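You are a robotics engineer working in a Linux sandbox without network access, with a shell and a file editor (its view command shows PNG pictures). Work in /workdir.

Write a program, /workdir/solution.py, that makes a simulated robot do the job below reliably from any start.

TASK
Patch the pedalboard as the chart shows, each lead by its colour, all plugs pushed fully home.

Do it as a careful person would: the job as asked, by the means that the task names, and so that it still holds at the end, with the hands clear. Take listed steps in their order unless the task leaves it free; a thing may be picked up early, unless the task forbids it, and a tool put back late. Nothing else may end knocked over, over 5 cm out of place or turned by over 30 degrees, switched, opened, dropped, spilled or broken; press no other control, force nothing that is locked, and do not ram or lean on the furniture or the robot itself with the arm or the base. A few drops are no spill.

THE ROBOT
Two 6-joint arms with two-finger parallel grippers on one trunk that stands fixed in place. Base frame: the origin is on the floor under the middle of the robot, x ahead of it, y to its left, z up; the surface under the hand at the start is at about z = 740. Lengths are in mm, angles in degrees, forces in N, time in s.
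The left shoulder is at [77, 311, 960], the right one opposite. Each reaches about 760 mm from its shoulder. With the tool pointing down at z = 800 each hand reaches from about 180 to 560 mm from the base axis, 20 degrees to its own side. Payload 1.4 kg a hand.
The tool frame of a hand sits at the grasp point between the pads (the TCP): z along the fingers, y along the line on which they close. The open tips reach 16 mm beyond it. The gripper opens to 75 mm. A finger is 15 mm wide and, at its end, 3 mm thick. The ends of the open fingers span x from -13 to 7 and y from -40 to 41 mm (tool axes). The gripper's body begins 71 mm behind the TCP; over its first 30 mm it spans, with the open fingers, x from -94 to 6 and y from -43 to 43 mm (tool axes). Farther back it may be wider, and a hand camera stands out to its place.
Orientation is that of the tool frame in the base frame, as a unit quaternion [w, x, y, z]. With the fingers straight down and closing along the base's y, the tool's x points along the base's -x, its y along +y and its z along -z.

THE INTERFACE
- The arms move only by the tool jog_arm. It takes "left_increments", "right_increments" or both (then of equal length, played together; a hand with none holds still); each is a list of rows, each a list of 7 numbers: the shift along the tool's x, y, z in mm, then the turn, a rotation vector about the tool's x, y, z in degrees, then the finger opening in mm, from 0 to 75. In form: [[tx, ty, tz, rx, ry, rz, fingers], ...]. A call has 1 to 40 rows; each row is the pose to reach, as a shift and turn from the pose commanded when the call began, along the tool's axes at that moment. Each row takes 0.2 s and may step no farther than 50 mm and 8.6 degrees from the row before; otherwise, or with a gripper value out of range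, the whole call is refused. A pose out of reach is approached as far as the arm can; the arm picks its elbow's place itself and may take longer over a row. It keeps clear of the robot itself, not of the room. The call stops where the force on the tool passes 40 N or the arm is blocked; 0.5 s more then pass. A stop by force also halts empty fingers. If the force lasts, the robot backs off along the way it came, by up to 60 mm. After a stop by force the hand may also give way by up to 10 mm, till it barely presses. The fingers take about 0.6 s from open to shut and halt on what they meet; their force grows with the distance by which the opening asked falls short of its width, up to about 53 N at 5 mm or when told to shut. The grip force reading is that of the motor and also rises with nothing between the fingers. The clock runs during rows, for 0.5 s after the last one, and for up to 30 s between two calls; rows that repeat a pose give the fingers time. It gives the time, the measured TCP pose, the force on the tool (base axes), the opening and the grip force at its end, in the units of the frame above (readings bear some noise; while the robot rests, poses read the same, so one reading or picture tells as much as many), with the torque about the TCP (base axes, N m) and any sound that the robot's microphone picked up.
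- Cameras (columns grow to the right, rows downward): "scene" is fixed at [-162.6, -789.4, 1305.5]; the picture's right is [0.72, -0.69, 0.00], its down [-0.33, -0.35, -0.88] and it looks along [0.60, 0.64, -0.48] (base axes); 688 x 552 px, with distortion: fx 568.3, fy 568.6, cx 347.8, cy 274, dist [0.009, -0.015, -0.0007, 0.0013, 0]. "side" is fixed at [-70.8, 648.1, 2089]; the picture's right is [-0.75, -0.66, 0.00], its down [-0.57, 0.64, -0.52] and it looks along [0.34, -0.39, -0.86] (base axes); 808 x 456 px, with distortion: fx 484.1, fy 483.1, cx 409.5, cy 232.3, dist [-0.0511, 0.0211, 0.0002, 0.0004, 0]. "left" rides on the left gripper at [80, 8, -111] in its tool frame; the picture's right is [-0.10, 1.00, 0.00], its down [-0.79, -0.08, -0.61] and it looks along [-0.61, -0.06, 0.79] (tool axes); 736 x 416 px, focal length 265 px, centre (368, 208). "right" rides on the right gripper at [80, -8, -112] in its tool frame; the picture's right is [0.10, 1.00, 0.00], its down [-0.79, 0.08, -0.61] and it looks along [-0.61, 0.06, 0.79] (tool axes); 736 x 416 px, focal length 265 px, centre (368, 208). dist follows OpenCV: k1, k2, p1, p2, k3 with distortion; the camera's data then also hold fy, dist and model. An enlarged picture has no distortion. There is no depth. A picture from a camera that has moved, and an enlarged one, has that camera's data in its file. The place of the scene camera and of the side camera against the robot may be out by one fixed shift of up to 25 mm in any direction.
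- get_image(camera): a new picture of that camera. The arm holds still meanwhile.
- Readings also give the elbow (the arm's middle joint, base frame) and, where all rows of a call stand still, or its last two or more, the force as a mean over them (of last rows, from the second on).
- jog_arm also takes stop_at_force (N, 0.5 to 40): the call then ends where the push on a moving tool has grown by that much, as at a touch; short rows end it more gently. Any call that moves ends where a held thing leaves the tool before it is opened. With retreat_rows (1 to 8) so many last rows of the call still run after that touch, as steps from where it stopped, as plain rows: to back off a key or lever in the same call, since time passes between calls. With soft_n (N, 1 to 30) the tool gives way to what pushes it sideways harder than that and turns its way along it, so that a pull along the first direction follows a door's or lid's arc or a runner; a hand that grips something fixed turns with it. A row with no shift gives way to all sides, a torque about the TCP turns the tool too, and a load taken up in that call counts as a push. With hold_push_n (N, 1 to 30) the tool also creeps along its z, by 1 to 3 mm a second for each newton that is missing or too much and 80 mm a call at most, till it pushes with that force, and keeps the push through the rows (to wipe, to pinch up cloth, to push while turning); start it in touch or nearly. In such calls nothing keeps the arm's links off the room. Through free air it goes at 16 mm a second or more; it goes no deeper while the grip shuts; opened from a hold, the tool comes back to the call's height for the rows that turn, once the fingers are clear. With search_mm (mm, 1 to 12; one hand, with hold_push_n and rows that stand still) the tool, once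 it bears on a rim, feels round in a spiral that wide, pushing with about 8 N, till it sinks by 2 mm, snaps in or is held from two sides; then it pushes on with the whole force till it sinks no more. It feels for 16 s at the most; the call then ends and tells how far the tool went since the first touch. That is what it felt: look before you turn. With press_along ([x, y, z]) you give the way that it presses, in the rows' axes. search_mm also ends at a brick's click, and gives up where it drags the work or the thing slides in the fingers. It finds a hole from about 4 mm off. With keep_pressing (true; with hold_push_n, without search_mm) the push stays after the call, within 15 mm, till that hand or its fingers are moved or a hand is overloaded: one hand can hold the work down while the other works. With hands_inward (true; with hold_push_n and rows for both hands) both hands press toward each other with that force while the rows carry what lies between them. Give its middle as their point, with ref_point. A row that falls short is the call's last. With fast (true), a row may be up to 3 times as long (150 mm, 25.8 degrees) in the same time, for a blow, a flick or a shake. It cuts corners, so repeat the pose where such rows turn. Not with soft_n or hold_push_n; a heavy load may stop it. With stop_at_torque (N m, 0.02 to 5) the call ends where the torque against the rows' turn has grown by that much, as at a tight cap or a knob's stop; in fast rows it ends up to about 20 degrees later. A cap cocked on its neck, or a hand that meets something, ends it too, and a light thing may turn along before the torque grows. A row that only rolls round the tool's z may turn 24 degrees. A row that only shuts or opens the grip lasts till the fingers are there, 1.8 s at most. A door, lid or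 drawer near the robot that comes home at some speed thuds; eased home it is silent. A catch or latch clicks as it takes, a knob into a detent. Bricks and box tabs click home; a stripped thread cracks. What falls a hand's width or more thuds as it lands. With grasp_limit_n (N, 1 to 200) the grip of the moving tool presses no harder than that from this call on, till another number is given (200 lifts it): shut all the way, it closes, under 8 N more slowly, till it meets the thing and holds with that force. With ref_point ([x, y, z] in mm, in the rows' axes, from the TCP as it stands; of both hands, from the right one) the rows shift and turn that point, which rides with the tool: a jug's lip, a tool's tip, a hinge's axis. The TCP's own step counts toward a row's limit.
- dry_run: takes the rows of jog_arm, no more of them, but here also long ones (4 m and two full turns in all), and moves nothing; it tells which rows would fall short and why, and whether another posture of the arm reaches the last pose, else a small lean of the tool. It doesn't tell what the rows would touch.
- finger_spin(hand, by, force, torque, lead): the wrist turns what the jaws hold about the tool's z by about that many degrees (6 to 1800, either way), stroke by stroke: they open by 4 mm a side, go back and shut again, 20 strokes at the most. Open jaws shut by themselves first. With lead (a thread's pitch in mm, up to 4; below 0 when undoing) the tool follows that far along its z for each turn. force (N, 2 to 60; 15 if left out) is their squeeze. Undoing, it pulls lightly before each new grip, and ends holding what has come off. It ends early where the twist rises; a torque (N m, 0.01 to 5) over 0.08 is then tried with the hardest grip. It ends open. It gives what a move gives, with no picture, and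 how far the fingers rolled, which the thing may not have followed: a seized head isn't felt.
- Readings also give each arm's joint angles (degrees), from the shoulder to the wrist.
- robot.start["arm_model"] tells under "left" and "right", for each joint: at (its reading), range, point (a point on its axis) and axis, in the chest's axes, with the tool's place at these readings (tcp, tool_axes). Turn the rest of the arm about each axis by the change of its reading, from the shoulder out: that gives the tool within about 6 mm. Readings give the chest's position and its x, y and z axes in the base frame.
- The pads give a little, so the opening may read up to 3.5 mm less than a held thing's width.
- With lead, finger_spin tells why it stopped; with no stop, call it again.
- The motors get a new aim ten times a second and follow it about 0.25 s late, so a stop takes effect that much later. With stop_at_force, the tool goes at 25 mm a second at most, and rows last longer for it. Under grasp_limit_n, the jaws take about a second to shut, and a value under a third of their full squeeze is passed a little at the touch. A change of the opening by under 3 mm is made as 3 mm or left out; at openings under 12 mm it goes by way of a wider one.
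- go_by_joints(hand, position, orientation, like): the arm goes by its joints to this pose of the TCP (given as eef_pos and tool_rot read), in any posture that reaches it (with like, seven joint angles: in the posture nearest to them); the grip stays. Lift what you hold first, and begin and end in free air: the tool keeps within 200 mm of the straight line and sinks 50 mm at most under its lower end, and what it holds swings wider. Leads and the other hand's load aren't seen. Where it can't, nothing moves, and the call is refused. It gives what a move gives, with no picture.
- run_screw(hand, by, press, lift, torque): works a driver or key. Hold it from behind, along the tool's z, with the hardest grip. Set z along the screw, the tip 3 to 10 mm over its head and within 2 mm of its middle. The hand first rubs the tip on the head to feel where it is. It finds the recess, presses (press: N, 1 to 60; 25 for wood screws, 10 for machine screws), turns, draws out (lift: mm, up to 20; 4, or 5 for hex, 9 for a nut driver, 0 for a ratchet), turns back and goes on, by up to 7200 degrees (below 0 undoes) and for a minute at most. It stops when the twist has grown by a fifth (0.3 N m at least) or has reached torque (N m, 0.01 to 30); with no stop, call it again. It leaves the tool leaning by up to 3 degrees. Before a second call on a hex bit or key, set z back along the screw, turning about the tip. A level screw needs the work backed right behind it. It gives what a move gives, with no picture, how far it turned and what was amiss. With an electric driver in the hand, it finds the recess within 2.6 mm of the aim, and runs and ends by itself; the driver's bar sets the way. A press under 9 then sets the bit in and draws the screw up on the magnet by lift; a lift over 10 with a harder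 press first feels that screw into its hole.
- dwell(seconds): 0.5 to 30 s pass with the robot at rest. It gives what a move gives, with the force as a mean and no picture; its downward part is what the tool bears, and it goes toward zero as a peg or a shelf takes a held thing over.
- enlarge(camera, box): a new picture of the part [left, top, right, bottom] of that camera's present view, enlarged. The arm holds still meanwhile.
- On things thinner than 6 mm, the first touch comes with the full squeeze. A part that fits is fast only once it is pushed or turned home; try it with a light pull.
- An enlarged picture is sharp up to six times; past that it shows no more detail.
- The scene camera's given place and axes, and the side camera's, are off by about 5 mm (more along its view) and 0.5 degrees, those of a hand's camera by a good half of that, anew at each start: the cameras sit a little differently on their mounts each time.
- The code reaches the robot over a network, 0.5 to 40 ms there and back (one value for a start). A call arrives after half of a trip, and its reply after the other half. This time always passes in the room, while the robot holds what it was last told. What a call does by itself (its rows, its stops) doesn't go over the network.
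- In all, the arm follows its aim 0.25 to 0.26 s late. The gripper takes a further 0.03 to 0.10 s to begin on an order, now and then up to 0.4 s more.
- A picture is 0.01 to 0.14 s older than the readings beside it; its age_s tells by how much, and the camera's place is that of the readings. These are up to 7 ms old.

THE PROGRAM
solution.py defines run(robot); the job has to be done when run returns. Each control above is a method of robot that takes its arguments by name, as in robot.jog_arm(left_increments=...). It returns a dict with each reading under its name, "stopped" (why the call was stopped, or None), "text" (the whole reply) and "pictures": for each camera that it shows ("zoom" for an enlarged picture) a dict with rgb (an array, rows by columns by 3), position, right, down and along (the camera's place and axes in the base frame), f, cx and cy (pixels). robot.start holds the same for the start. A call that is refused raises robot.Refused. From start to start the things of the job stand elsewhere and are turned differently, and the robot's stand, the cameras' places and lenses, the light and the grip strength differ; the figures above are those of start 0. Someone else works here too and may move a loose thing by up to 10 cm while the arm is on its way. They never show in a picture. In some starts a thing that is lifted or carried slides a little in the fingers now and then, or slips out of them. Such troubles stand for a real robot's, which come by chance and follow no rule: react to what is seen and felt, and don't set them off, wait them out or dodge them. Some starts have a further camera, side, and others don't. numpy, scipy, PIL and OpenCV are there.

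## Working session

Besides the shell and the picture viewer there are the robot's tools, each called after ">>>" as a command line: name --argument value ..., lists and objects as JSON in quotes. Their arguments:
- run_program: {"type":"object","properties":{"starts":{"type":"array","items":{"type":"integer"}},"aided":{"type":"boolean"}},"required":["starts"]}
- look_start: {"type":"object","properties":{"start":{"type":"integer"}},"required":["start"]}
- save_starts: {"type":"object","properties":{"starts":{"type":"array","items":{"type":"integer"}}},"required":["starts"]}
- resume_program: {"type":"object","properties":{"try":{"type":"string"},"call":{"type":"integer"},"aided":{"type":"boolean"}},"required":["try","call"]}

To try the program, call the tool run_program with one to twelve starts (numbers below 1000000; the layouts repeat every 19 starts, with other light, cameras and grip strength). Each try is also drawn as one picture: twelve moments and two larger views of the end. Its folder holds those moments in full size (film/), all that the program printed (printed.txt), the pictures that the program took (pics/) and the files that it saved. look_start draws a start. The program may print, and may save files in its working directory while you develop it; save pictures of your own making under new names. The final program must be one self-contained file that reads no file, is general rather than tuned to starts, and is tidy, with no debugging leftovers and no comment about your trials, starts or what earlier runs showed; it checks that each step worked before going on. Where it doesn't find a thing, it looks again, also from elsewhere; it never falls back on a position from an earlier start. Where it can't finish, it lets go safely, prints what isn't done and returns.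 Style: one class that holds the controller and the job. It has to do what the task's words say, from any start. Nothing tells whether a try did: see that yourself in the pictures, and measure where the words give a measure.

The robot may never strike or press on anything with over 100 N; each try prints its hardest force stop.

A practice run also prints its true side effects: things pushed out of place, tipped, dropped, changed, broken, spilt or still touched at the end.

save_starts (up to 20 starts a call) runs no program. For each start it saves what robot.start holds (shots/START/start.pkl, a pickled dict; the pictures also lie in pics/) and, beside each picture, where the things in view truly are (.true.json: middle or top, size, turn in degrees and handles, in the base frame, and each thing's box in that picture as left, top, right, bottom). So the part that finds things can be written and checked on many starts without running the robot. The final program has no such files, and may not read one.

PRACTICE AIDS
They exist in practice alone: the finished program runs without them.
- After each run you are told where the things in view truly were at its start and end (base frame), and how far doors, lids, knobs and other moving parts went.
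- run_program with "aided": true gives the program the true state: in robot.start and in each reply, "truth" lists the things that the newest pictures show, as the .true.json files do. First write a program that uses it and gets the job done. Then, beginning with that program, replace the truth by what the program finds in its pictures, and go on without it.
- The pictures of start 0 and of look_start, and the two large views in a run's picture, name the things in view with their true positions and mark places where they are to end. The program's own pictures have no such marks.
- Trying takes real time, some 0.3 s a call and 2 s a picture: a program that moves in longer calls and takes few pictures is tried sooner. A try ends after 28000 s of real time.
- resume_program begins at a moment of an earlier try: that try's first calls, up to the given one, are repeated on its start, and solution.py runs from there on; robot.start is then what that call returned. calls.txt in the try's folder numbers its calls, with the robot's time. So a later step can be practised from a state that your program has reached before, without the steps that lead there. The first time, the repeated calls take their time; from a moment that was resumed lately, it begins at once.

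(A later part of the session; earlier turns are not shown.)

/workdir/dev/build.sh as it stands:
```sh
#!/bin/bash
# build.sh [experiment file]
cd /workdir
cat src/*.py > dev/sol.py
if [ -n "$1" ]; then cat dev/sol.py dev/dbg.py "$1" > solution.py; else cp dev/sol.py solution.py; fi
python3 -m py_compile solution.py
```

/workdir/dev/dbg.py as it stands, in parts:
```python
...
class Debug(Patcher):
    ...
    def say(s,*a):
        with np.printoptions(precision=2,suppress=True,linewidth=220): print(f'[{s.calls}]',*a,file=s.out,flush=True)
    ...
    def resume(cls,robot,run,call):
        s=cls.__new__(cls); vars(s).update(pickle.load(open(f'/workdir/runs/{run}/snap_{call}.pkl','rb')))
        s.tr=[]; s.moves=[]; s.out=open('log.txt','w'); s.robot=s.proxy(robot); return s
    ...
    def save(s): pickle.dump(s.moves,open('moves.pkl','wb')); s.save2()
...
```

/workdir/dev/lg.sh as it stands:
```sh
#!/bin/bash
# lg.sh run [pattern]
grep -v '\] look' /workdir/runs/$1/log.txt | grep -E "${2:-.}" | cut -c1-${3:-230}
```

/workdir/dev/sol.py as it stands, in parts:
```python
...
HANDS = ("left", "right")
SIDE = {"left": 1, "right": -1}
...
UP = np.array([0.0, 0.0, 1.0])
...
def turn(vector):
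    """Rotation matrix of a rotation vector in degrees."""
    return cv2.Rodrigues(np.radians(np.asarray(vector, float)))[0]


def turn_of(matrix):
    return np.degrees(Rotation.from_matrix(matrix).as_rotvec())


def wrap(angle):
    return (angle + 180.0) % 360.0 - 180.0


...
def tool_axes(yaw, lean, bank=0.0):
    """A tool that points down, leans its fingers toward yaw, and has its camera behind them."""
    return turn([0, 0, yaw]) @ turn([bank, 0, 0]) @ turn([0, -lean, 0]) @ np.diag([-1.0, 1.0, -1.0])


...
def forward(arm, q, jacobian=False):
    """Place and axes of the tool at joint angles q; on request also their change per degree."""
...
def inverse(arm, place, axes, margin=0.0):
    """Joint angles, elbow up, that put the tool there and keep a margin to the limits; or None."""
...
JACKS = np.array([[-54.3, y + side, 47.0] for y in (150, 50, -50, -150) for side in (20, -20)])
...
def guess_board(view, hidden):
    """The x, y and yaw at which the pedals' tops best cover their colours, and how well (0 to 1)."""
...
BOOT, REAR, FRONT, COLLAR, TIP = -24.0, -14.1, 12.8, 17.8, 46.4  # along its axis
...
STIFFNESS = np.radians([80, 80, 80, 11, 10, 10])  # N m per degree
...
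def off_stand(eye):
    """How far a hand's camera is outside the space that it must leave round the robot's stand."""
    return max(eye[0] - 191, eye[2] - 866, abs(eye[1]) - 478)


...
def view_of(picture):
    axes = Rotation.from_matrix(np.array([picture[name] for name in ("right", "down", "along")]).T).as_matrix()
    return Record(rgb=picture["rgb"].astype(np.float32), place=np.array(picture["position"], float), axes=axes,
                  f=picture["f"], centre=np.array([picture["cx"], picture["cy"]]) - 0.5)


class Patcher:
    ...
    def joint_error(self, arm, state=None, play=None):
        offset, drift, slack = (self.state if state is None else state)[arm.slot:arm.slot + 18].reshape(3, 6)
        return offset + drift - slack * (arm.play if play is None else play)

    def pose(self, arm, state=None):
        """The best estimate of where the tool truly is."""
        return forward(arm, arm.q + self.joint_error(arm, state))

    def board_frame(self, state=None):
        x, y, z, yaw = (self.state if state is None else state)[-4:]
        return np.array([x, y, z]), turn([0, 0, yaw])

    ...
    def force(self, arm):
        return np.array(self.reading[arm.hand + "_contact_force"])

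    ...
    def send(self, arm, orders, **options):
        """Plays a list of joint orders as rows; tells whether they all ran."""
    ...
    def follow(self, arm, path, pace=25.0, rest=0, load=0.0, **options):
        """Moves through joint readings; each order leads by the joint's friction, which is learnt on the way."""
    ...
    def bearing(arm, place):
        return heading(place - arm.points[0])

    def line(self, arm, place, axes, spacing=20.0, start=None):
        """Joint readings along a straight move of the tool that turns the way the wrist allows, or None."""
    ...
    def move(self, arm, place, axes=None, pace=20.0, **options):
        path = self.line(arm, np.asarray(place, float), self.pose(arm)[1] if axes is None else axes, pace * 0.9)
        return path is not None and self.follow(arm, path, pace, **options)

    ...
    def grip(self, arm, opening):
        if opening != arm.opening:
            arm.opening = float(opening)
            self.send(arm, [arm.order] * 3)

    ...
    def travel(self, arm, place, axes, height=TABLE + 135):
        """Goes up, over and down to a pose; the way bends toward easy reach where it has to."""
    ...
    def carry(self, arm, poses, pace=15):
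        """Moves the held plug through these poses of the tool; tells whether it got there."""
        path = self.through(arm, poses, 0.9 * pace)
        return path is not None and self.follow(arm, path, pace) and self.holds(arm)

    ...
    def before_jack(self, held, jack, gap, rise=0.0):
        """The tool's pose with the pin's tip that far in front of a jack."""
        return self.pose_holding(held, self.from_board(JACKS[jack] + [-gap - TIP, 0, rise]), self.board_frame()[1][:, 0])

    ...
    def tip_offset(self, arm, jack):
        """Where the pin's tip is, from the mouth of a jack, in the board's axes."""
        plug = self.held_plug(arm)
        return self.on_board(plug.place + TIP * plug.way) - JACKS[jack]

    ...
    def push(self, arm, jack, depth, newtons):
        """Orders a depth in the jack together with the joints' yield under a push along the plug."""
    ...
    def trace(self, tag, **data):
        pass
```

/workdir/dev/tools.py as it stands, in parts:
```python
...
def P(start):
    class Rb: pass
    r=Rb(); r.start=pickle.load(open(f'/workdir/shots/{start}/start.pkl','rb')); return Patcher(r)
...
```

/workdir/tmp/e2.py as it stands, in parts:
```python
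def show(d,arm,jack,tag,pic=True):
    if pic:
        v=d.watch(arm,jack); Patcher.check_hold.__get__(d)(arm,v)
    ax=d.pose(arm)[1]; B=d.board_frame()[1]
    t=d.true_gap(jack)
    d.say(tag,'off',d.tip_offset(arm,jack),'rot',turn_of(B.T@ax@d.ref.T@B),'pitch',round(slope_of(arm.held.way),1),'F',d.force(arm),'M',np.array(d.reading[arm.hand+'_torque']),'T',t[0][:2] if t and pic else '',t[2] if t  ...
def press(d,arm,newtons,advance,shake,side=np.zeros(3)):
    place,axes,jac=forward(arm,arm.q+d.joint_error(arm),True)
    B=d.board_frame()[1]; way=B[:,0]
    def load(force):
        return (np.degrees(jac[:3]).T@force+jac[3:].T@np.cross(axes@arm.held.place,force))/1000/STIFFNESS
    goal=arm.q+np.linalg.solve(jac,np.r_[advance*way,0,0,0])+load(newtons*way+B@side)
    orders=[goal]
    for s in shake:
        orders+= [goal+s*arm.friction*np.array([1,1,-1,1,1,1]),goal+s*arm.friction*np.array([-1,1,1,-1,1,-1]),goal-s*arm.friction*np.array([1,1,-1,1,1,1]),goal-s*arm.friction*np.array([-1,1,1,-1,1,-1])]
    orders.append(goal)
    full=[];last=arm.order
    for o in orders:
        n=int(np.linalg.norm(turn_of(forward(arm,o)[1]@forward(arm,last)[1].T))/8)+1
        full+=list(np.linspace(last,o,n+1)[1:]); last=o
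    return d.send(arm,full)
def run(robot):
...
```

View /workdir/tmp/m.jpg

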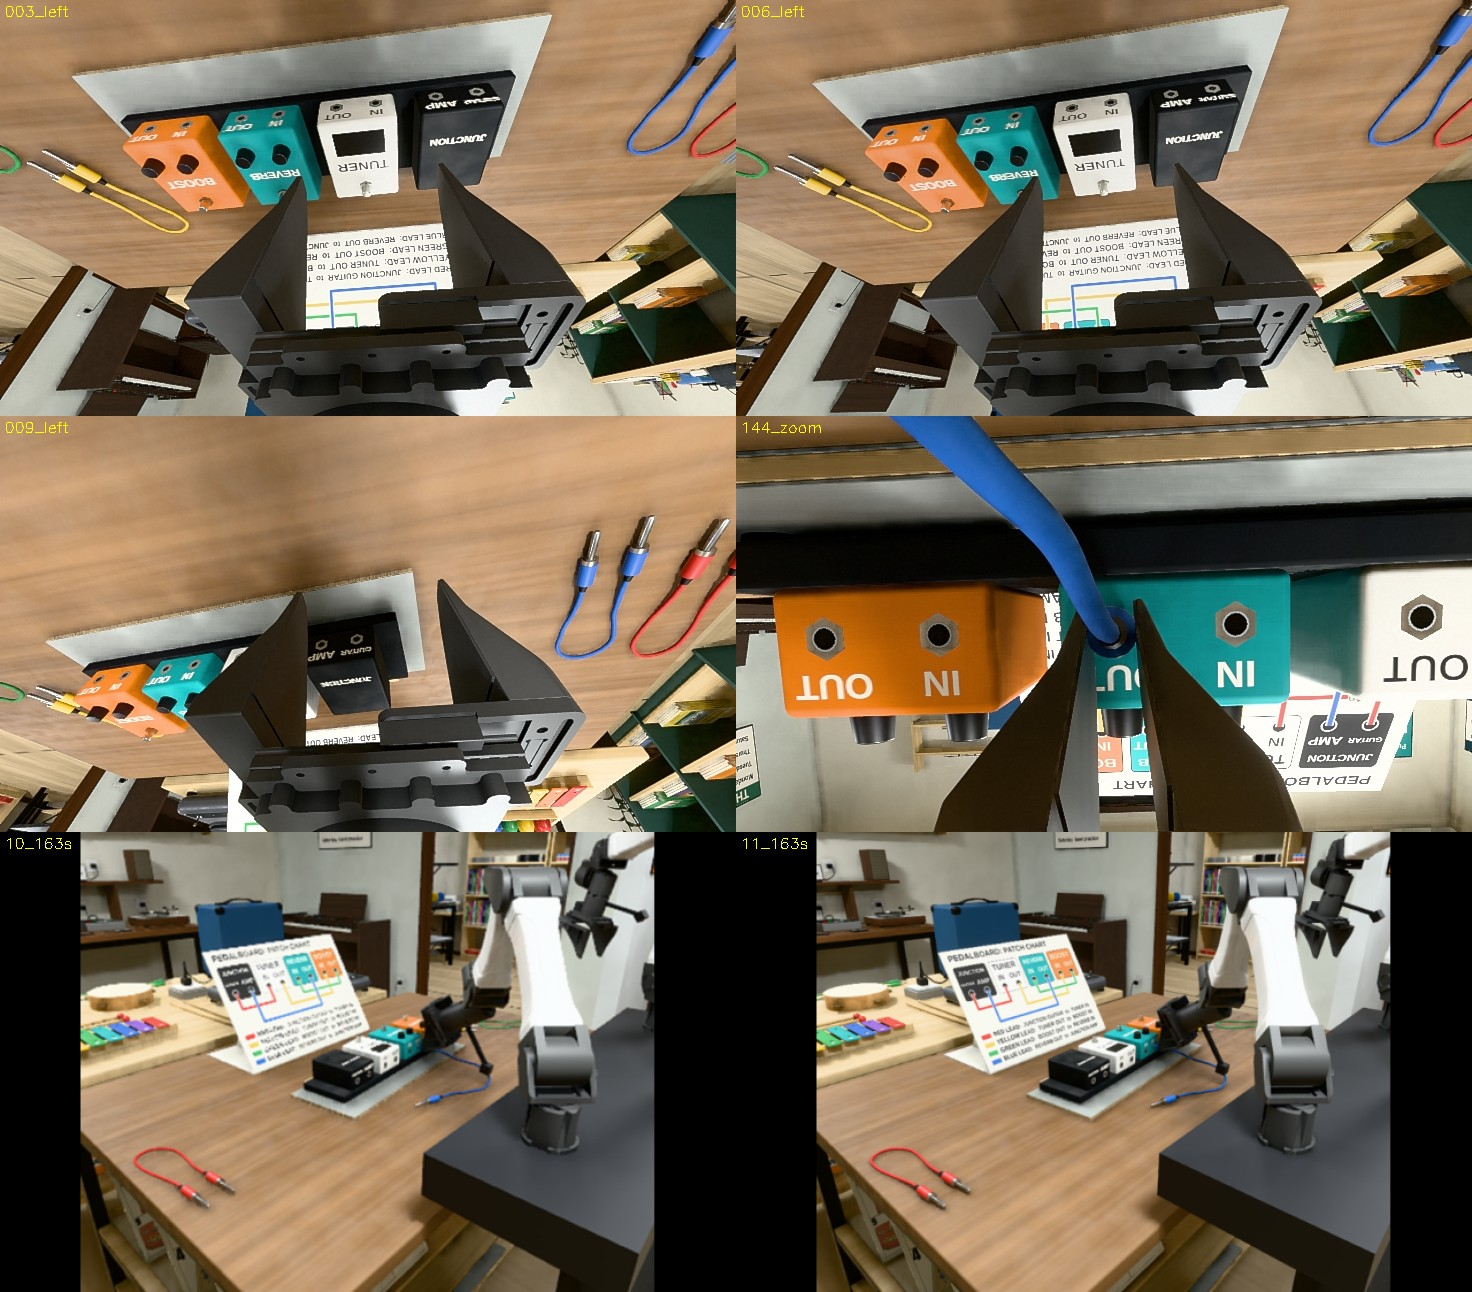

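```bash
cd /workdir; cat > tmp/help.py <<'E'
import sys; sys.path.insert(0,'dev')
from tools import *
L=pickle.load(open('tmp/layouts.pkl','rb'))
def lead(arm,q,point,f):
    place,axes,jac=forward(arm,q,True)
    load=(np.degrees(jac[:3]).T@f+jac[3:].T@np.cross(point-place,f))/1000/STIFFNESS
    o=q+load; room=np.minimum(o-arm.limits[:,0],arm.limits[:,1]-o).min()
    return np.linalg.norm(forward(arm,o)[0]-place),room
for n in range(19):
    p=P(n); b=[t for t in L[n] if t['name']=='pedalboard'][0]; o=np.array([*b['centre'][:2],740]); yaw=wrap(b['yaw']+90); R=turn([0,0,yaw])
    row=[]
    for j in (0,1,2,3,4,5,6,7):
        best=(999,'-')
        for h,arm in p.arms.items():
            for lean in (52,58,62):
                axes=tool_axes(yaw,lean); plug=o+R@(JACKS[j]-[29+5,0,0]); place=plug-axes@np.array([1,0,9.])
                q=inverse(arm,place,axes,2)
                if q is None: continue
                l,room=lead(arm,q,plug,22*R[:,0])
                if room>0 and off_stand(place+axes@arm.eye)>0: best=min(best,(round(l),h[0].upper()+str(lean)))
        row.append(f'{best[0]:3d}{best[1]:3s}')
    reach=[]
    for h,arm in p.arms.items():
        far=None
        for y in np.arange(-200,201,50)*-SIDE[h]:
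            tip=o+R@[-40,y,75]; ok=False
            for lean in (0,10,20,30):
                axes=tool_axes(p.bearing(arm,tip),lean); q=inverse(arm,tip-axes@[3,0,16.],axes,2)
                if q is not None:
                    l,room=lead(arm,q,tip,-30*UP)
                    if l<105: ok=True; break
            if ok: far=(int(y),lean,round(l))
        reach.append(far)
    print(n,o[:2],yaw,' '.join(row),reach)
E
python3 tmp/help.py
```

```text
Traceback (most recent call last):
  File "/workdir/tmp/help.py", line 10, in <module>
    p=P(n); b=[t for t in L[n] if t['name']=='pedalboard'][0]; o=np.array([*b['centre'][:2],740]); yaw=wrap(b['yaw']+90); R=turn([0,0,yaw])
              ~~~~~~~~~~~~~~~~~~~~~~~~~~~~~~~~~~~~~~~~~~~~^^^
IndexError: list index out of range
```

```bash
cd /workdir; python3 - <<'E'
import pickle,json,glob
L=pickle.load(open('tmp/layouts.pkl','rb'))
B={}
for n in range(19):
    ts=list(L[n])
    for f in glob.glob(f'shots/{n}/pics/*.true.json'): ts+=json.load(open(f))['things']
    b=[t for t in ts if t['name']=='pedalboard']; w=[t for t in ts if 'work board' in t['name']]
    print(n,[(t['centre'],t['yaw']) for t in (b[:1]+w[:1])], sorted({t['name'] for t in ts if 'patch p' not in t['name'] and 'lead' not in t['name']}))
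E
```

```text
0 [] []
1 [([525.0, -55.0, 789.0], -88.0), ([510.0, -55.0, 751.0], -88.0)] ['patching work board', 'pedalboard']
2 [([447.0, -43.0, 789.0], -105.0), ([432.0, -39.0, 751.0], -105.0)] ['patching work board', 'pedalboard']
3 [([478.0, -53.0, 789.0], -86.0), ([463.0, -54.0, 751.0], -86.0)] ['patching work board', 'pedalboard']
4 [([530.0, -45.0, 789.0], -105.0), ([516.0, -41.0, 751.0], -105.0)] ['patching work board', 'pedalboard']
5 [] []
6 [([479.0, 48.0, 789.0], -102.0), ([464.0, 51.0, 751.0], -102.0)] ['patching work board', 'pedalboard']
7 [([513.0, 130.0, 789.0], -102.0), ([499.0, 133.0, 751.0], -102.0)] ['patching work board', 'pedalboard']
8 [] []
9 [([462.0, -53.0, 789.0], -81.0), ([447.0, -55.0, 751.0], -81.0)] ['patching work board', 'pedalboard']
10 [([451.0, -112.0, 789.0], -86.0), ([436.0, -113.0, 751.0], -86.0)] ['patching work board', 'pedalboard']
11 [([430.0, -3.0, 789.0], -99.0), ([415.0, -1.0, 751.0], -99.0)] ['patching work board', 'pedalboard']
12 [([497.0, -107.0, 789.0], -79.0), ([482.0, -110.0, 751.0], -79.0)] ['patching work board', 'pedalboard']
13 [([478.0, 54.0, 789.0], -80.0), ([464.0, 52.0, 751.0], -80.0)] ['patching work board', 'pedalboard']
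14 [([517.0, 47.0, 789.0], -88.0), ([502.0, 47.0, 751.0], -88.0)] ['patching work board', 'pedalboard']
15 [] []
16 [([422.0, -27.0, 789.0], -83.0), ([408.0, -29.0, 751.0], -83.0)] ['patching work board', 'pedalboard']
17 [([459.0, 11.0, 789.0], -85.0), ([444.0, 10.0, 751.0], -85.0)] ['patching work board', 'pedalboard']
18 [] []
```

```bash
cd /workdir; cat > tmp/boards.py <<'E'
import sys; sys.path.insert(0,'dev')
from tools import *
L=pickle.load(open('tmp/layouts.pkl','rb')); B={}
for n in range(19):
    ts=list(L[n])
    for f in glob.glob(f'shots/{n}/pics/*.true.json'): ts+=json.load(open(f))['things']
    b=[t for t in ts if t['name']=='pedalboard']
    if b: B[n]=(*b[0]['centre'][:2],wrap(b[0]['yaw']+90)); continue
    st=pickle.load(open(f'shots/{n}/start.pkl','rb')); r=[]
    for c in ('side','scene'):
        if c in st['pictures']:
            v=view_of(st['pictures'][c]); g,s=guess_board(v,np.zeros(v.rgb.shape[:2],np.uint8)); r.append((s,tuple(g)))
    print(n,r); B[n]=max(r)[1]
pickle.dump(B,open('tmp/boards.pkl','wb'))
E
python3 tmp/boards.py; sed -i "s/^L=pickle.*/B=pickle.load(open('tmp\/boards.pkl','rb'))/; s/b=\[t for t in L\[n\].*R=turn/o=np.array([*B[n][:2],740.]); yaw=B[n][2]; R=turn/" tmp/help.py; python3 tmp/help.py
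```

```text
0 [(np.float64(0.872037841966658), (np.int64(460), np.int64(-30), np.int64(5))), (np.float64(0.7785817128465031), (np.int64(470), np.int64(10), np.int64(5)))]
5 [(np.float64(0.5923221515999599), (np.int64(440), np.int64(-30), np.int64(-10))), (np.float64(0.6959175111895258), (np.int64(430), np.int64(-40), np.int64(-10)))]
8 [(np.float64(0.666255252280583), (np.int64(440), np.int64(10), np.int64(5))), (np.float64(0.7937932417191791), (np.int64(460), np.int64(-10), np.int64(0)))]
15 [(np.float64(0.6943803309942738), (np.int64(530), np.int64(-150), np.int64(5))), (np.float64(0.7843235451163668), (np.int64(530), np.int64(-140), np.int64(5)))]
18 [(np.float64(0.49411884964105085), (np.int64(440), np.int64(-50), np.int64(5))), (np.float64(0.8375782533337108), (np.int64(440), np.int64(-70), np.int64(5)))]
0 [460. -30.] 5  84L62  79L62  78L62  81L62  90L62  97L62 111L62 121L62 [(50, 0, 94), (0, 0, 92)]
1 [525. -55.] 2.0 105R62 101L62  97L62  97L62 102L62 108L62 120L62 137R62 [(150, 0, 98), (-50, 0, 99)]
2 [447. -43.] -15.0 113R62 103R62  90R62  82R62  72R62  67R62 100L62 999-   [(50, 0, 96), (0, 0, 89)]
3 [478. -53.] 4.0  89L62  84L62  84L62  87L62  95L62 103L62 117L62 145R58 [(100, 0, 93), (0, 0, 93)]
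4 [530. -45.] -15.0 123R62 113R62 100R62  92R62  85R62  82R62  84R62  89R62 [None, (-50, 0, 100)]
5 [430. -40.] -10 107R62  97R62  85R62  78R62  70R62 999-   999-   999-   [(0, 0, 99), (50, 0, 97)]
6 [479.  48.] -12.0 140L62 139L62 110R62 100R62  87R62  80R62  73R62  70R62 [(-50, 0, 100), (-100, 0, 90)]
7 [513. 130.] -12.0 132L62 138L62 142L62 123R62 107R62  98R62  86R62  80R62 [(-100, 0, 100), (-200, 0, 90)]
8 [460. -10.] 0 105R62  96L62  87L62  85L62  86R62  90R62 101L62 110L62 [(50, 0, 90), (0, 0, 97)]
9 [462. -53.] 9.0  71L62  72L62  78L62  85L62  96L62 106L62 121L62 148R58 [(50, 0, 100), (50, 0, 95)]
10 [ 451. -112.] 4.0  76L62  78L62  85L62  91L62 104L62 114L62 144R58 146R58 [(100, 0, 98), (100, 0, 91)]
11 [430.  -3.] -9.0 115R62 104R62  91R62  83R62  73R62  88L62 999-   999-   [(-50, 0, 100), (0, 0, 92)]
12 [ 497. -107.] 11.0  76L62  81L62  91L62 100L62 114L62 139R62 140R62 136R62 [(150, 0, 94), (100, 0, 100)]
13 [478.  54.] 10.0  94L62  85L62  78L62  78L62  82L62  88L62  99L62 108L62 [(0, 0, 94), (-100, 0, 98)]
14 [517.  47.] 2.0 121R62 114R62 105R62 100L62  96L62  96L62 101L62 107L62 [(50, 0, 97), (-150, 0, 98)]
15 [ 530. -140.] 5  92L62  93L62 100L62 106L62 119L62 139R62 142R62 139R62 [None, (50, 0, 100)]
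16 [422. -27.] 7.0 999-   999-   999-   999-    86L62  95L62 109L62 119L62 [(0, 0, 97), (50, 0, 92)]
17 [459.  11.] 5.0  93L62  85L62  79L62  79L62  84L62  90L62 101L62 111L62 [(0, 0, 97), (0, 0, 100)]
18 [440. -70.] 5  72L62  73L62  78L62  83L62  95L62 104L62 119L62 144R58 [(50, 0, 98), (100, 0, 98)]
```

```bash
cd /workdir; sed -i 's/def press(d,arm,newtons,advance,shake,side=np.zeros(3)):/def press(d,arm,newtons,advance,shake,side=np.zeros(3),**opt):/; s/return d.send(arm,full)/return d.send(arm,full,**opt)/' tmp/ex.py; cat tmp/ex.py > tmp/e2.py; cat >> tmp/e2.py <<'E'
def run(robot):
    d=Debug.resume(robot,'015_start14',79); arm=d.arms['left']; jack=5; d.ref=d.pose(arm)[1]
    try:
        for depth in (0,3,6):
            d.push(arm,jack,depth,0)
        for n in (0,3,6,7,8):
            press(d,arm,n,1.5*(n>0),(1.2,0.7)); show(d,arm,jack,f'n={n}')
        for opt in (dict(soft_n=30),dict(fast=True),dict(stop_at_force=40),dict()):
          for n in range(12,26,2):
            ok=press(d,arm,n,0.5,(),**opt)
            m=d.moves[-1]; d.say(opt,n,ok,'lead',m['order']-m['q'],np.linalg.norm(forward(arm,m['order'])[0]-forward(arm,m['q'])[0]).round(),[l for l in m['text'].split('\n') if not l.startswith(('left_','right_','chest','t:','left joints'))])
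            show(d,arm,jack,f'n={n}')
            if not ok: break
            if d.tip_offset(arm,jack)[0]>32: return
          press(d,arm,0,0,(1.2,0.7)); show(d,arm,jack,f'relax')
    finally: d.save()
E
dev/build.sh tmp/e2.py
```

```text
(no output)
```

>>> resume_program --try "015_start14" --call 79 --aided true

```text
start 14: the program ran to its end; ended at 158 s after 45 calls; force stops 0; side effects: pb blue lead a is still touched; picture: runs/020_start14/film.png
truly, at the start (base frame, mm): red pedal lead middle [547.0, 594.0, 743.0]; red patch plug middle [437.0, 606.0, 747.0], turned -85.0 degrees; red patch plug middle [440.0, 564.0, 747.0], turned -85.0 degrees; yellow pedal lead middle [653.0, -281.0, 743.0]; yellow patch plug middle [544.0, -305.0, 747.0], turned -67.0 degrees; yellow patch plug middle [561.0, -343.0, 747.0], turned -67.0 degrees; green pedal lead middle [492.0, -426.0, 743.0]; green patch plug middle [394.0, -479.0, 747.0], turned -50.0 degrees; green patch plug middle [421.0, -512.0, 747.0], turned -51.0 degrees; blue pedal lead middle [536.0, 495.0, 743.0]; blue patch plug middle [425.0, 500.0, 747.0], turned -81.0 degrees; blue patch plug middle [431.0, 458.0, 747.0], turned -81.0 degrees; pedalboard middle [517.0, 47.0, 789.0], turned -88.0 degrees; patching work board middle [502.0, 47.0, 751.0], turned -88.0 degrees
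truly, at the end (base frame, mm): red pedal lead middle [547.0, 594.0, 743.0]; red patch plug middle [437.0, 606.0, 747.0], turned -85.0 degrees; red patch plug middle [440.0, 564.0, 747.0], turned -85.0 degrees; yellow pedal lead middle [653.0, -281.0, 743.0]; yellow patch plug middle [544.0, -305.0, 747.0], turned -67.0 degrees; yellow patch plug middle [561.0, -343.0, 747.0], turned -67.0 degrees; green pedal lead middle [492.0, -426.0, 743.0]; green patch plug middle [394.0, -479.0, 747.0], turned -50.0 degrees; green patch plug middle [421.0, -512.0, 747.0], turned -51.0 degrees; blue pedal lead middle [323.0, 7.0, 755.0]; blue patch plug middle [452.0, -25.0, 787.0], turned 93.0 degrees; blue patch plug middle [358.0, 141.0, 747.0], turned 151.0 degrees; pedalboard middle [519.0, 48.0, 789.0], turned -88.0 degrees; patching work board middle [503.0, 47.0, 751.0], turned -88.0 degrees; patch chart middle [848.0, 85.0, 873.0], turned -88.0 degrees
```

```bash
cd /workdir; dev/lg.sh 020_start14 'off|lead' 300 | sed 's/array//g' | tail -n +5
```

```text
[92] n=8 off [19.34  2.58  1.34] rot [-0.03 -2.31  0.53] pitch 23.5 F [-5.3 -0.8 -1.8] M [-0.02  0.25 -0.02] T [518.0, 47.0] [(([-17.2,   0.5,  -1. ]), 91, 92.0)] []
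[93] {'soft_n': 30} 12 True lead [ -2.73  -0.92  -2.25 -10.38   8.39  -0.  ] 81.0 []
[94] n=12 off [21.69  3.94  1.77] rot [-0.06 -2.63  0.82] pitch 23.9 F [-9.6 -1.7 -0.6] M [0.03 0.36 0.  ] T [518.0, 47.0] [(([-16.2,  -0.6,   0. ]), 91, 92.0)] []
[95] {'soft_n': 30} 14 True lead [ -3.32  -1.08  -2.64 -12.2    9.88  -0.1 ] 96.0 []
[96] n=14 off [22.94  4.38  2.14] rot [-0.2  -2.85  1.05] pitch 24.0 F [-12.3  -0.1  -0.9] M [ 0.07  0.39 -0.02] T [518.0, 47.0] [(([-16.2,  -0.6,   0. ]), 91, 92.0)] []
[97] {'soft_n': 30} 16 False lead [ -4.23  -1.4   -2.91 -14.33  11.97   0.13] 115.0 ['stops so far: 1', 'stopped in row 2 (left hand): the arm was blocked; the commanded pose is now the measured one']
[98] n=16 off [20.52  2.58  0.55] rot [-0.3  -2.42  0.64] pitch 24.1 F [-0.2 -0.7  0.7] M [-0.01  0.09 -0.07] T [518.0, 47.0] [(([-15.2,  -0.6,   0. ]), 91, 92.0)] []
[100] relax off [19.65  2.48  0.42] rot [-0.31 -2.29  0.6 ] pitch 24.2 F [-1.2 -0.3 -0.5] M [ 0.03  0.   -0.04] T [518.0, 47.0] [(([-15.2,  -0.6,   0. ]), 91, 92.0)] []
[101] {'fast': True} 12 True lead [ -2.61  -0.89  -2.18 -10.44   7.97  -0.01] 80.0 ['stops so far: 1']
[102] n=12 off [22.75  4.14  1.77] rot [-0.24 -2.8   0.95] pitch 24.4 F [-10.5  -1.7  -1.6] M [ 0.14  0.27 -0.04] T [518.0, 47.0] [(([-15.2,  -0.6,   0. ]), 91, 93.0)] []
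[103] {'fast': True} 14 True lead [ -3.32  -1.09  -2.62 -12.37   9.84  -0.08] 97.0 ['stops so far: 1']
[104] n=14 off [23.6   5.09  2.11] rot [-0.26 -2.92  1.18] pitch 24.4 F [-13.8  -1.3  -1.2] M [ 0.09  0.28 -0.08] T [518.0, 47.0] [(([-15.2,  -0.6,   0. ]), 91, 93.0)] []
[105] {'fast': True} 16 False lead [ -4.24  -1.43  -2.84 -14.36  11.94   0.14] 115.0 ['stops so far: 2', 'stopped in row 2 (left hand): the arm was blocked; the commanded pose is now the measured one']
[106] n=16 off [21.17  2.87  0.73] rot [-0.39 -2.51  0.76] pitch 24.5 F [-1.1 -0.7  0.7] M [-0.03  0.06 -0.09] T [518.0, 47.0] [(([-15.2,  -0.6,   0. ]), 91, 93.0)] []
[108] relax off [19.94  2.42  0.6 ] rot [-0.46 -2.34  0.62] pitch 24.4 F [-1.7 -2.4  0.3] M [ 0.04 -0.09 -0.08] T [518.0, 47.0] [(([-15.2,  -0.6,   0. ]), 91, 93.0)] []
[109] {'stop_at_force': 40} 12 True lead [ -2.58  -0.92  -2.18 -10.43   7.98  -0.02] 80.0 ['stops so far: 2']
[110] n=12 off [23.19  4.15  1.74] rot [-0.41 -2.82  0.99] pitch 24.5 F [-11.7  -0.4  -1.1] M [ 0.01  0.31 -0.08] T [518.0, 47.0] [(([-14.2,  -0.7,   0. ]), 90, 93.0)] []
[111] {'stop_at_force': 40} 14 True lead [ -3.31  -1.12  -2.57 -12.42   9.83   0.01] 97.0 ['stops so far: 2']
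[112] n=14 off [24.2   5.05  1.85] rot [-0.38 -2.92  1.14] pitch 24.6 F [-13.2  -1.9  -1.1] M [ 0.08  0.31 -0.11] T [518.0, 47.0] [(([-14.2,  -0.7,   0. ]), 90, 93.0)] []
[113] {'stop_at_force': 40} 16 False lead [ -4.27  -1.37  -2.92 -14.38  11.9    0.14] 116.0 ['stops so far: 3', 'stopped in row 2 (left hand): the arm was blocked; the commanded pose is now the measured one']
[114] n=16 off [21.65  2.88  0.74] rot [-0.48 -2.53  0.7 ] pitch 24.5 F [ 0.1 -1.  -0.3] M [-0.01  0.02 -0.06] T [519.0, 47.0] [(([-15.2,  -0.6,   0. ]), 90, 93.0)] []
[116] relax off [21.24  2.39  0.58] rot [-0.56 -2.46  0.63] pitch 24.5 F [-0.2 -0.7 -0.6] M [-0.03 -0.03 -0.06] T [519.0, 47.0] [(([-15.2,   0.4,   0. ]), 91, 93.0)] []
[117] {} 12 True lead [ -2.6   -0.88  -2.25 -10.38   7.98  -0.01] 80.0 ['stops so far: 3']
[118] n=12 off [23.92  3.94  1.97] rot [-0.54 -2.97  0.97] pitch 24.7 F [-9.1 -4.5 -0.7] M [0.1  0.25 0.06] T [519.0, 47.0] [(([-15.2,   0.4,   0. ]), 90, 93.0)] []
[119] {} 14 True lead [ -3.31  -1.13  -2.57 -12.46   9.8    0.02] 97.0 ['stops so far: 3']
[120] n=14 off [24.9   5.18  1.88] rot [-0.47 -3.04  1.12] pitch 24.8 F [-13.8  -2.6  -1. ] M [ 0.14  0.23 -0.04] T [519.0, 48.0] [(([-15.2,  -0.6,   0. ]), 90, 93.0)] []
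[121] {} 16 False lead [ -4.29  -1.37  -2.88 -14.45  11.89   0.03] 116.0 ['stops so far: 4', 'stopped in row 2 (left hand): the arm was blocked; the commanded pose is now the measured one']
[122] n=16 off [22.28  2.52  1.05] rot [-0.65 -2.67  0.76] pitch 24.7 F [-0.8 -0.7  0.7] M [-0.03  0.03 -0.07] T [519.0, 48.0] [(([-15.2,  -0.6,   0. ]), 90, 93.0)] []
[124] relax off [21.27  2.15  0.88] rot [-0.78 -2.55  0.65] pitch 24.6 F [-0.5 -1.6  0.2] M [ 0.04 -0.02 -0.04] T [519.0, 48.0] [(([-15.2,  -0.6,   0. ]), 91, 93.0)] []
```

```bash
cd /workdir; cat tmp/ex.py > tmp/e2.py; cat >> tmp/e2.py <<'E'
def lean_on(d,arm,force,**opt):
    place,axes,jac=forward(arm,arm.q+d.joint_error(arm),True)
    goal=arm.q+(np.degrees(jac[:3]).T@force+jac[3:].T@np.cross(axes@[5,0,16.],force))/1000/STIFFNESS
    n=int(np.linalg.norm(turn_of(forward(arm,goal)[1]@forward(arm,arm.order)[1].T))/5)+1
    ok=d.send(arm,list(np.linspace(arm.order,goal,n+1)[1:])+[goal],**opt)
    m=d.moves[-1]; a,A=forward(arm,m['order']); b,B=forward(arm,m['q'])
    d.say(force,ok,'lead',m['order']-m['q'],np.linalg.norm(a-b).round(),np.linalg.norm(turn_of(A@B.T)).round(1),d.force(arm),d.pose(arm)[0],[l for l in m['text'].split('\n') if not l.startswith(('left_','right_','chest','t:','right joints','stops so'))])
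    return ok
def run(robot):
    d=Debug.resume(robot,'015_start14',79); arm=d.arms['right']
    try:
        d.grip(arm,0)
        for place,axes,f in (([380,-330,800],tool_axes(0,50),[0,0,-1]),([330,-330,800],tool_axes(0,5,45),[0,0,-1]),([330,-330,800],tool_axes(0,0),[0.5,0,-1]),([330,-330,800],tool_axes(0,0),[0,0.5,-1])):
            d.say('travel',d.travel(arm,place,axes)); tip=np.array(place)+axes@[5,0,16]
            d.move(arm,np.array(place)-(tip[2]-737)*UP,axes,pace=8)
            for n in (4,8,12,15,18,20,22,24,26,28,30,32,34,36):
                if not lean_on(d,arm,n*np.array(f,float)): break
            lean_on(d,arm,np.zeros(3)); d.move(arm,d.pose(arm)[0]+50*UP)
    finally: d.save()
E
dev/build.sh tmp/e2.py
```

```text
(no output)
```

>>> resume_program --try "015_start14" --call 79 --aided true

```text
start 14: the program ran to its end; ended at 191 s after 63 calls; force stops 1, the hardest at 40 N; side effects: pb blue lead a is still touched; picture: runs/021_start14/film.png
truly, at the start (base frame, mm): red pedal lead middle [547.0, 594.0, 743.0]; red patch plug middle [437.0, 606.0, 747.0], turned -85.0 degrees; red patch plug middle [440.0, 564.0, 747.0], turned -85.0 degrees; yellow pedal lead middle [653.0, -281.0, 743.0]; yellow patch plug middle [544.0, -305.0, 747.0], turned -67.0 degrees; yellow patch plug middle [561.0, -343.0, 747.0], turned -67.0 degrees; green pedal lead middle [492.0, -426.0, 743.0]; green patch plug middle [394.0, -479.0, 747.0], turned -50.0 degrees; green patch plug middle [421.0, -512.0, 747.0], turned -51.0 degrees; blue pedal lead middle [536.0, 495.0, 743.0]; blue patch plug middle [425.0, 500.0, 747.0], turned -81.0 degrees; blue patch plug middle [431.0, 458.0, 747.0], turned -81.0 degrees; pedalboard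 middle [517.0, 47.0, 789.0], turned -88.0 degrees; patching work board middle [502.0, 47.0, 751.0], turned -88.0 degrees
truly, at the end (base frame, mm): red pedal lead middle [547.0, 594.0, 743.0]; red patch plug middle [437.0, 606.0, 747.0], turned -85.0 degrees; red patch plug middle [440.0, 564.0, 747.0], turned -85.0 degrees; yellow pedal lead middle [653.0, -281.0, 743.0]; yellow patch plug middle [544.0, -305.0, 747.0], turned -67.0 degrees; yellow patch plug middle [561.0, -343.0, 747.0], turned -67.0 degrees; green pedal lead middle [492.0, -426.0, 743.0]; green patch plug middle [394.0, -479.0, 747.0], turned -50.0 degrees; green patch plug middle [421.0, -512.0, 747.0], turned -51.0 degrees; blue pedal lead middle [305.0, 13.0, 755.0]; blue patch plug middle [427.0, -26.0, 786.0], turned 93.0 degrees; blue patch plug middle [358.0, 142.0, 747.0], turned 147.0 degrees; patching work board middle [502.0, 47.0, 751.0], turned -88.0 degrees; pedalboard middle [517.0, 47.0, 789.0], turned -88.0 degrees; patch chart middle [848.0, 85.0, 873.0], turned -88.0 degrees
```

```bash
cd /workdir; dev/lg.sh 021_start14 'lead|travel' 300 | grep -B2 -E 'False|travel'
```

```text
[81] travel True
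--
[85] [  0.   0. -12.] True lead [-0.02  2.56  1.61  9.93  0.59 -0.11] 70.0 14.1 [1.6 0.4 6. ] [ 378.96 -330.8   753.29] []
[86] [  0.   0. -15.] True lead [-0.01  3.33  1.69 12.59  0.85 -0.01] 87.0 17.6 [ 0.1  0.  11.1] [ 376.07 -330.33  751.88] []
[87] [  0.   0. -18.] False lead [ 0.09  4.04  2.71 15.9   1.23  0.08] 113.0 22.7 [0.4 0.4 2.8] [ 379.07 -330.75  754.06] ['stopped in row 2 (right hand): the arm was blocked (hand on something outside); the commanded pose is now the measured one']
[88] [0. 0. 0.] True lead [-0.01  0.01  0.    0.11  0.   -0.  ] 1.0 0.1 [ 0.1 -0.1  2.2] [ 379.48 -330.76  754.43] []
[90] travel True
--
[105] [  0.   0. -36.] True lead [  0.03   5.82   1.11 -20.42  19.34  -6.92] 105.0 26.4 [-0.3  2.8 32.8] [ 330.55 -337.34  745.45] []
[106] [0. 0. 0.] True lead [-0.02  0.37 -0.02 -1.1   1.4  -0.5 ] 7.0 1.8 [-0.9  3.   3.1] [ 330.78 -333.85  749.88] []
[108] travel True
--
[120] [ 15.   0. -30.] True lead [  0.32   3.07  -2.26 -26.6   -2.28   0.01] 118.0 25.9 [-15.5   0.8  28.6] [ 337.76 -330.83  752.19] []
[121] [ 16.   0. -32.] True lead [  0.32   3.28  -2.38 -28.4   -2.37   0.02] 126.0 27.6 [-17.7   1.7  29.9] [ 337.93 -330.51  752.14] []
[122] [ 17.   0. -34.] False lead [  0.4    3.65  -2.5  -31.07  -2.6   -0.11] 136.0 30.1 [-0.3  0.4  4.6] [ 336.08 -330.56  753.12] ['stopped in row 2 (right hand): the arm was blocked (hand on something outside); the commanded pose is now the measured one']
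[123] [0. 0. 0.] True lead [ 0.04  0.09 -0.03 -0.32 -0.12  0.01] 2.0 0.3 [-0.8 -0.1  3.1] [ 334.75 -330.87  753.69] []
[125] travel True
```

```bash
cd /workdir; cat >> tmp/ex.py <<'E'
def shove(d,arm,newtons,advance=1.0,shake=(1.0,),end=6,**opt):
    place,axes,jac=forward(arm,arm.q+d.joint_error(arm),True)
    way=d.board_frame()[1][:,0]
    load=(np.degrees(jac[:3]).T@way+jac[3:].T@np.cross(axes@arm.held.place,way))/1000/STIFFNESS
    base=arm.q+np.linalg.solve(jac,np.r_[advance*way,0,0,0]); goal=base+newtons*load
    orders=[goal]
    for s in shake:
        orders+= [goal+s*arm.friction*np.array([1,1,-1,1,1,1]),goal+s*arm.friction*np.array([-1,1,1,-1,1,-1]),goal-s*arm.friction*np.array([1,1,-1,1,1,1]),goal-s*arm.friction*np.array([-1,1,1,-1,1,-1])]
    orders+=[goal,base+end*load]
    full=[];last=arm.order
    for o in orders:
        a,A=forward(arm,o); b,B=forward(arm,last)
        n=int(max(np.linalg.norm(turn_of(A@B.T))/8,np.linalg.norm(a-b)/45))+1
        full+=list(np.linspace(last,o,n+1)[1:]); last=o
    ok=d.send(arm,full,**opt); m=d.moves[-1]
    d.say('shove',newtons,ok,len(full),[l for l in m['text'].split('\n') if not l.startswith(('left_','right_','chest','t:','left joints','right joints','stops so'))])
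    return ok
E
cat tmp/ex.py > tmp/e2.py; cat >> tmp/e2.py <<'E'
def run(robot):
    d=Debug.resume(robot,'015_start14',79); arm=d.arms['left']; jack=5; d.ref=d.pose(arm)[1]
    try:
        for depth in (0,3,6):
            d.push(arm,jack,depth,0)
        for n in (0,3,6,7,8):
            press(d,arm,n,1.5*(n>0),(1.2,0.7)); show(d,arm,jack,f'n={n}')
        for n in range(16,32,2):
            ok=shove(d,arm,n)
            show(d,arm,jack,f'n={n}')
            if d.tip_offset(arm,jack)[0]>28: break
        press(d,arm,0,0,(1.2,0.7)); show(d,arm,jack,f'relax')
    finally: d.save()
E
dev/build.sh tmp/e2.py
```

```text
(no output)
```

>>> resume_program --try "015_start14" --call 79 --aided true

```text
start 14: the program ran to its end; ended at 140 s after 21 calls; force stops 0; side effects: pb blue lead a is still touched; picture: runs/022_start14/film.png
truly, at the start (base frame, mm): red pedal lead middle [547.0, 594.0, 743.0]; red patch plug middle [437.0, 606.0, 747.0], turned -85.0 degrees; red patch plug middle [440.0, 564.0, 747.0], turned -85.0 degrees; yellow pedal lead middle [653.0, -281.0, 743.0]; yellow patch plug middle [544.0, -305.0, 747.0], turned -67.0 degrees; yellow patch plug middle [561.0, -343.0, 747.0], turned -67.0 degrees; green pedal lead middle [492.0, -426.0, 743.0]; green patch plug middle [394.0, -479.0, 747.0], turned -50.0 degrees; green patch plug middle [421.0, -512.0, 747.0], turned -51.0 degrees; blue pedal lead middle [536.0, 495.0, 743.0]; blue patch plug middle [425.0, 500.0, 747.0], turned -81.0 degrees; blue patch plug middle [431.0, 458.0, 747.0], turned -81.0 degrees; pedalboard middle [517.0, 47.0, 789.0], turned -88.0 degrees; patching work board middle [502.0, 47.0, 751.0], turned -88.0 degrees
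truly, at the end (base frame, mm): red pedal lead middle [547.0, 594.0, 743.0]; red patch plug middle [437.0, 606.0, 747.0], turned -85.0 degrees; red patch plug middle [440.0, 564.0, 747.0], turned -85.0 degrees; yellow pedal lead middle [653.0, -281.0, 743.0]; yellow patch plug middle [544.0, -305.0, 747.0], turned -67.0 degrees; yellow patch plug middle [561.0, -343.0, 747.0], turned -67.0 degrees; green pedal lead middle [492.0, -426.0, 743.0]; green patch plug middle [394.0, -479.0, 747.0], turned -50.0 degrees; green patch plug middle [421.0, -512.0, 747.0], turned -51.0 degrees; blue pedal lead middle [335.0, 2.0, 757.0]; blue patch plug middle [467.0, -26.0, 788.0], turned 94.0 degrees; blue patch plug middle [358.0, 140.0, 747.0], turned 157.0 degrees; pedalboard middle [522.0, 47.0, 789.0], turned -87.0 degrees; patching work board middle [507.0, 46.0, 751.0], turned -87.0 degrees; patch chart middle [848.0, 85.0, 873.0], turned -88.0 degrees
```

```bash
cd /workdir; dev/lg.sh 022_start14 'off|shove' 300 | sed 's/array//g' | tail -n +5
```

```text
[92] n=8 off [19.13  2.66  1.39] rot [-0.06 -2.31  0.63] pitch 23.5 F [-5.8 -1.3 -2.1] M [ 0.02  0.18 -0.01] T [518.0, 47.0] [(([-17.2,  -0.5,  -1. ]), 91, 92.0)] []
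[93] shove 16 True 9 []
[94] n=16 off [20.68  2.64  0.95] rot [-0.24 -2.5   0.76] pitch 24.3 F [-10.9   5.3  -0.4] M [-0.04 -0.01 -0.02] T [518.0, 47.0] [(([-15.2,  -0.6,   0. ]), 91, 92.0)] []
[95] shove 18 True 11 []
[96] n=18 off [21.43  1.95  1.03] rot [-0.32 -2.73  0.71] pitch 24.9 F [-7.3  1.8  0.6] M [-0.01  0.01  0.02] T [518.0, 47.0] [(([-14.2,  -0.7,   0. ]), 90, 93.0)] []
[97] shove 20 True 11 ['heard: snap']
[98] n=20 off [35.29  1.12  1.2 ] rot [-1.72 -4.83  1.5 ] pitch 28.6 F [-4.7  1.4 -4.1] M [-0.04 -0.13 -0.07] T [522.0, 47.0] [(([-4.4, -0. ,  1. ]), 88, 94.0)] []
[100] relax off [33.83 -0.06  0.7 ] rot [-1.76 -4.71  1.31] pitch 28.5 F [-0.2 -0.6 -1.1] M [ 0.04 -0.1  -0.07] T [522.0, 47.0] [(([-4.4, -0. ,  1. ]), 89, 94.0)] []
```

```bash
cd /workdir; cat > tmp/fr.py <<'E'
import sys; sys.path.insert(0,'dev')
from tools import *
import matplotlib; matplotlib.use('Agg'); import matplotlib.pyplot as plt
mv=pickle.load(open('runs/014_start14/moves.pkl','rb'))
fig,ax=plt.subplots(2,6,figsize=(20,8))
for r,h in enumerate(HANDS):
    arm=P(14).arms[h]; ms=[m for m in mv if m['hand']==h]
    tau=[]
    for m in ms:
        jac=forward(arm,m['q'],True)[2]
        tau.append(-(np.degrees(jac[:3]).T@m['F']/1000+jac[3:].T@m['M'])/STIFFNESS)
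    tau=np.array(tau); q=np.array([m['q'] for m in ms]); o=np.array([m['order'] for m in ms]); dq=np.diff(q,axis=0); lead=(o-q)[1:]
    small=np.abs(dq).max(1)<3
    for j in range(6):
        ax[r,j].plot(dq[small,j],lead[small,j],'b.',ms=3); ax[r,j].plot(dq[small,j],tau[1:][small,j],'r.',ms=2); ax[r,j].set_xlim(-1.5,1.5); ax[r,j].set_ylim(-2.5,2.5); ax[r,j].grid()
plt.tight_layout(); plt.savefig('tmp/fr.png',dpi=75)
tr=pickle.load(open('runs/014_start14/trace.pkl','rb'))
m=np.array([np.linalg.norm(t['miss']) for t in tr if t['tag']=='settle']); print(np.percentile(m,[25,50,75,90,97]))
E
python3 tmp/fr.py
```

```text
Traceback (most recent call last):
  File "/workdir/tmp/fr.py", line 3, in <module>
    import matplotlib; matplotlib.use('Agg'); import matplotlib.pyplot as plt
    ^^^^^^^^^^^^^^^^^
ModuleNotFoundError: No module named 'matplotlib'
```

```bash
cd /workdir; cat >> dev/tools.py <<'E'
def plot(series,xl,yl,size=(260,260),title=''):
    im=np.full((size[1],size[0],3),255,np.uint8)
    def px(x,y): return int((x-xl[0])/(xl[1]-xl[0])*size[0]),int((yl[1]-y)/(yl[1]-yl[0])*size[1])
    for v in range(int(xl[0]),int(xl[1])+1): cv2.line(im,px(v,yl[0]),px(v,yl[1]),(200,200,200) if v else (90,90,90))
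    for v in range(int(yl[0]),int(yl[1])+1): cv2.line(im,px(xl[0],v),px(xl[1],v),(200,200,200) if v else (90,90,90))
    for xs,ys,c in series:
        for x,y in zip(xs,ys): cv2.circle(im,px(x,y),1,c,-1)
    cv2.rectangle(im,(0,0),(size[0]-1,size[1]-1),(0,0,0)); cv2.putText(im,title,(4,14),0,.45,(0,0,0)); return im
E
python3 - <<'E'
s=open('tmp/fr.py').read()
s=s.replace("import matplotlib; matplotlib.use('Agg'); import matplotlib.pyplot as plt\n","").replace("fig,ax=plt.subplots(2,6,figsize=(20,8))","ims=[]")
s=s[:s.index("        ax[r,j]")]+"        ims.append(plot([(dq[small,j],lead[small,j],(255,0,0))],(-1.5,1.5),(-2.5,2.5),(250,330),h+str(j)))\ncv2.imwrite('tmp/fr.png',np.vstack([np.hstack(ims[:6]),np.hstack(ims[6:])]))\n"+s[s.index("tr=pickle"):]
open('tmp/fr.py','w').write(s)
E
python3 tmp/fr.py
```

```text
[0.56 0.88 1.36 2.12 3.61]
```

View /workdir/tmp/fr.png

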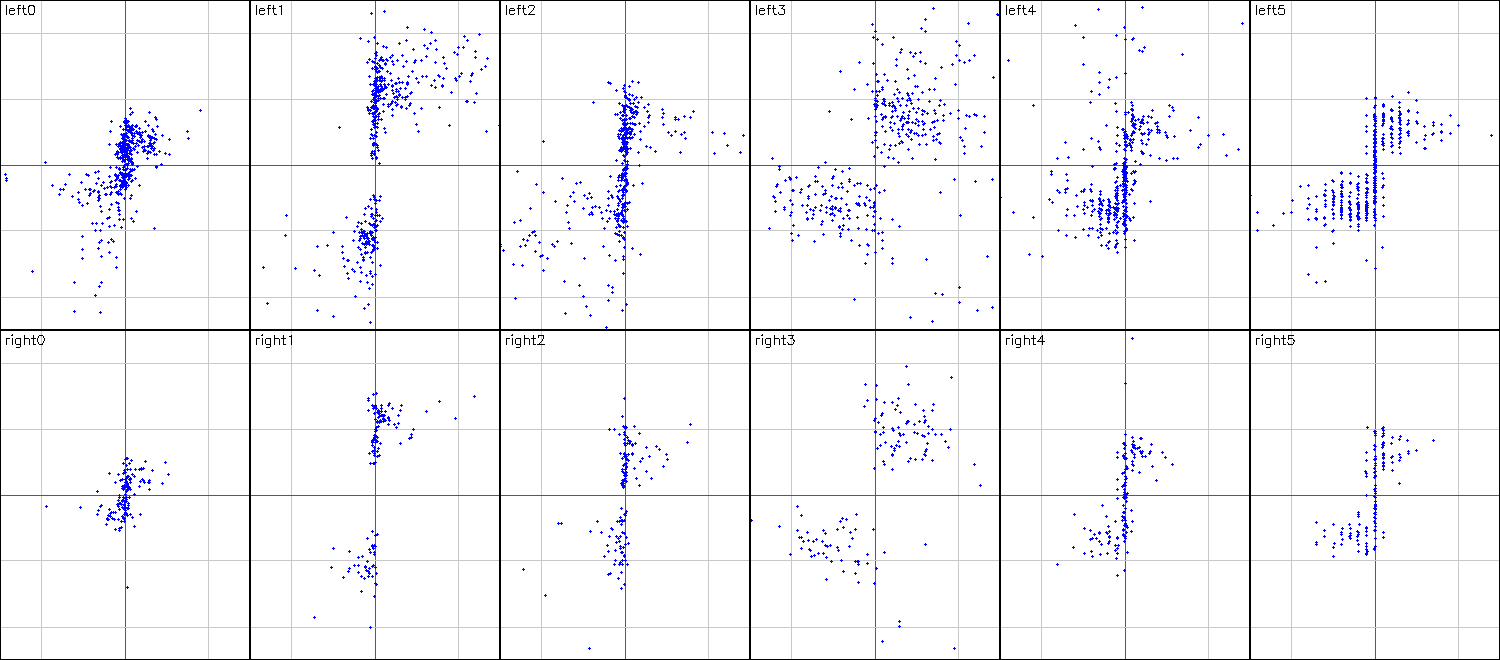

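```bash
cd /workdir; cat tmp/ex.py > tmp/e2.py; cat >> tmp/e2.py <<'E'
def run(robot):
    d=Debug.resume(robot,'015_start14',79); arm=d.arms['left']; jack=5; d.ref=d.pose(arm)[1]
    rng=np.random.default_rng(1)
    try:
        d.carry(arm,[d.before_jack(arm.held,jack,20)],10)
        tip=arm.held.place+TIP*arm.held.way
        def where():
            p,a=forward(arm,arm.q); return p+a@tip
        q0=arm.q.copy(); p0=where(); jac=forward(arm,q0,True)[2]
        steps=rng.uniform(-1.5,1.5,(12,3))
        res=[]
        for s in steps:
            a=where(); goal=arm.q+np.linalg.solve(jac,np.r_[p0+s-a,0,0,0]); d.follow(arm,[goal],pace=12); res.append(where()-p0-s)
        d.say('follow',np.array(res).mean(0),np.array(res).std(0),arm.friction)
        P=np.array([1,1,-1,1,1,1])
        for name,seq in (('A',[1.3,1.3,-1.15,-1.15,1,1,-.85,-.85,.7,.7,-.55,-.55,.4,.4]),('B',[1.6,-1.5,1.4,-1.3,1.2,-1.1,1,-.9,.8,-.7,.6,-.5]),('C',[1.2,1.2,-1.0,-1.0,.8,.8,-.6,-.6]),('D',[1.2,0,-1.2,0,1,0,-1,0,.8,0,-.8,0,.6,0,-.6])):
            res=[];rq=[]
            for s in steps:
                goal=q0+np.linalg.solve(jac,np.r_[s,0,0,0])
                d.send(arm,[goal+k*P*arm.friction for k in seq]+[goal]); res.append(where()-p0-s); rq.append(arm.q-goal)
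            d.say(name,np.array(res).mean(0),np.array(res).std(0),np.array(rq).mean(0),np.array(rq).std(0))
    finally: d.save()
E
dev/build.sh tmp/e2.py
```

```text
(no output)
```

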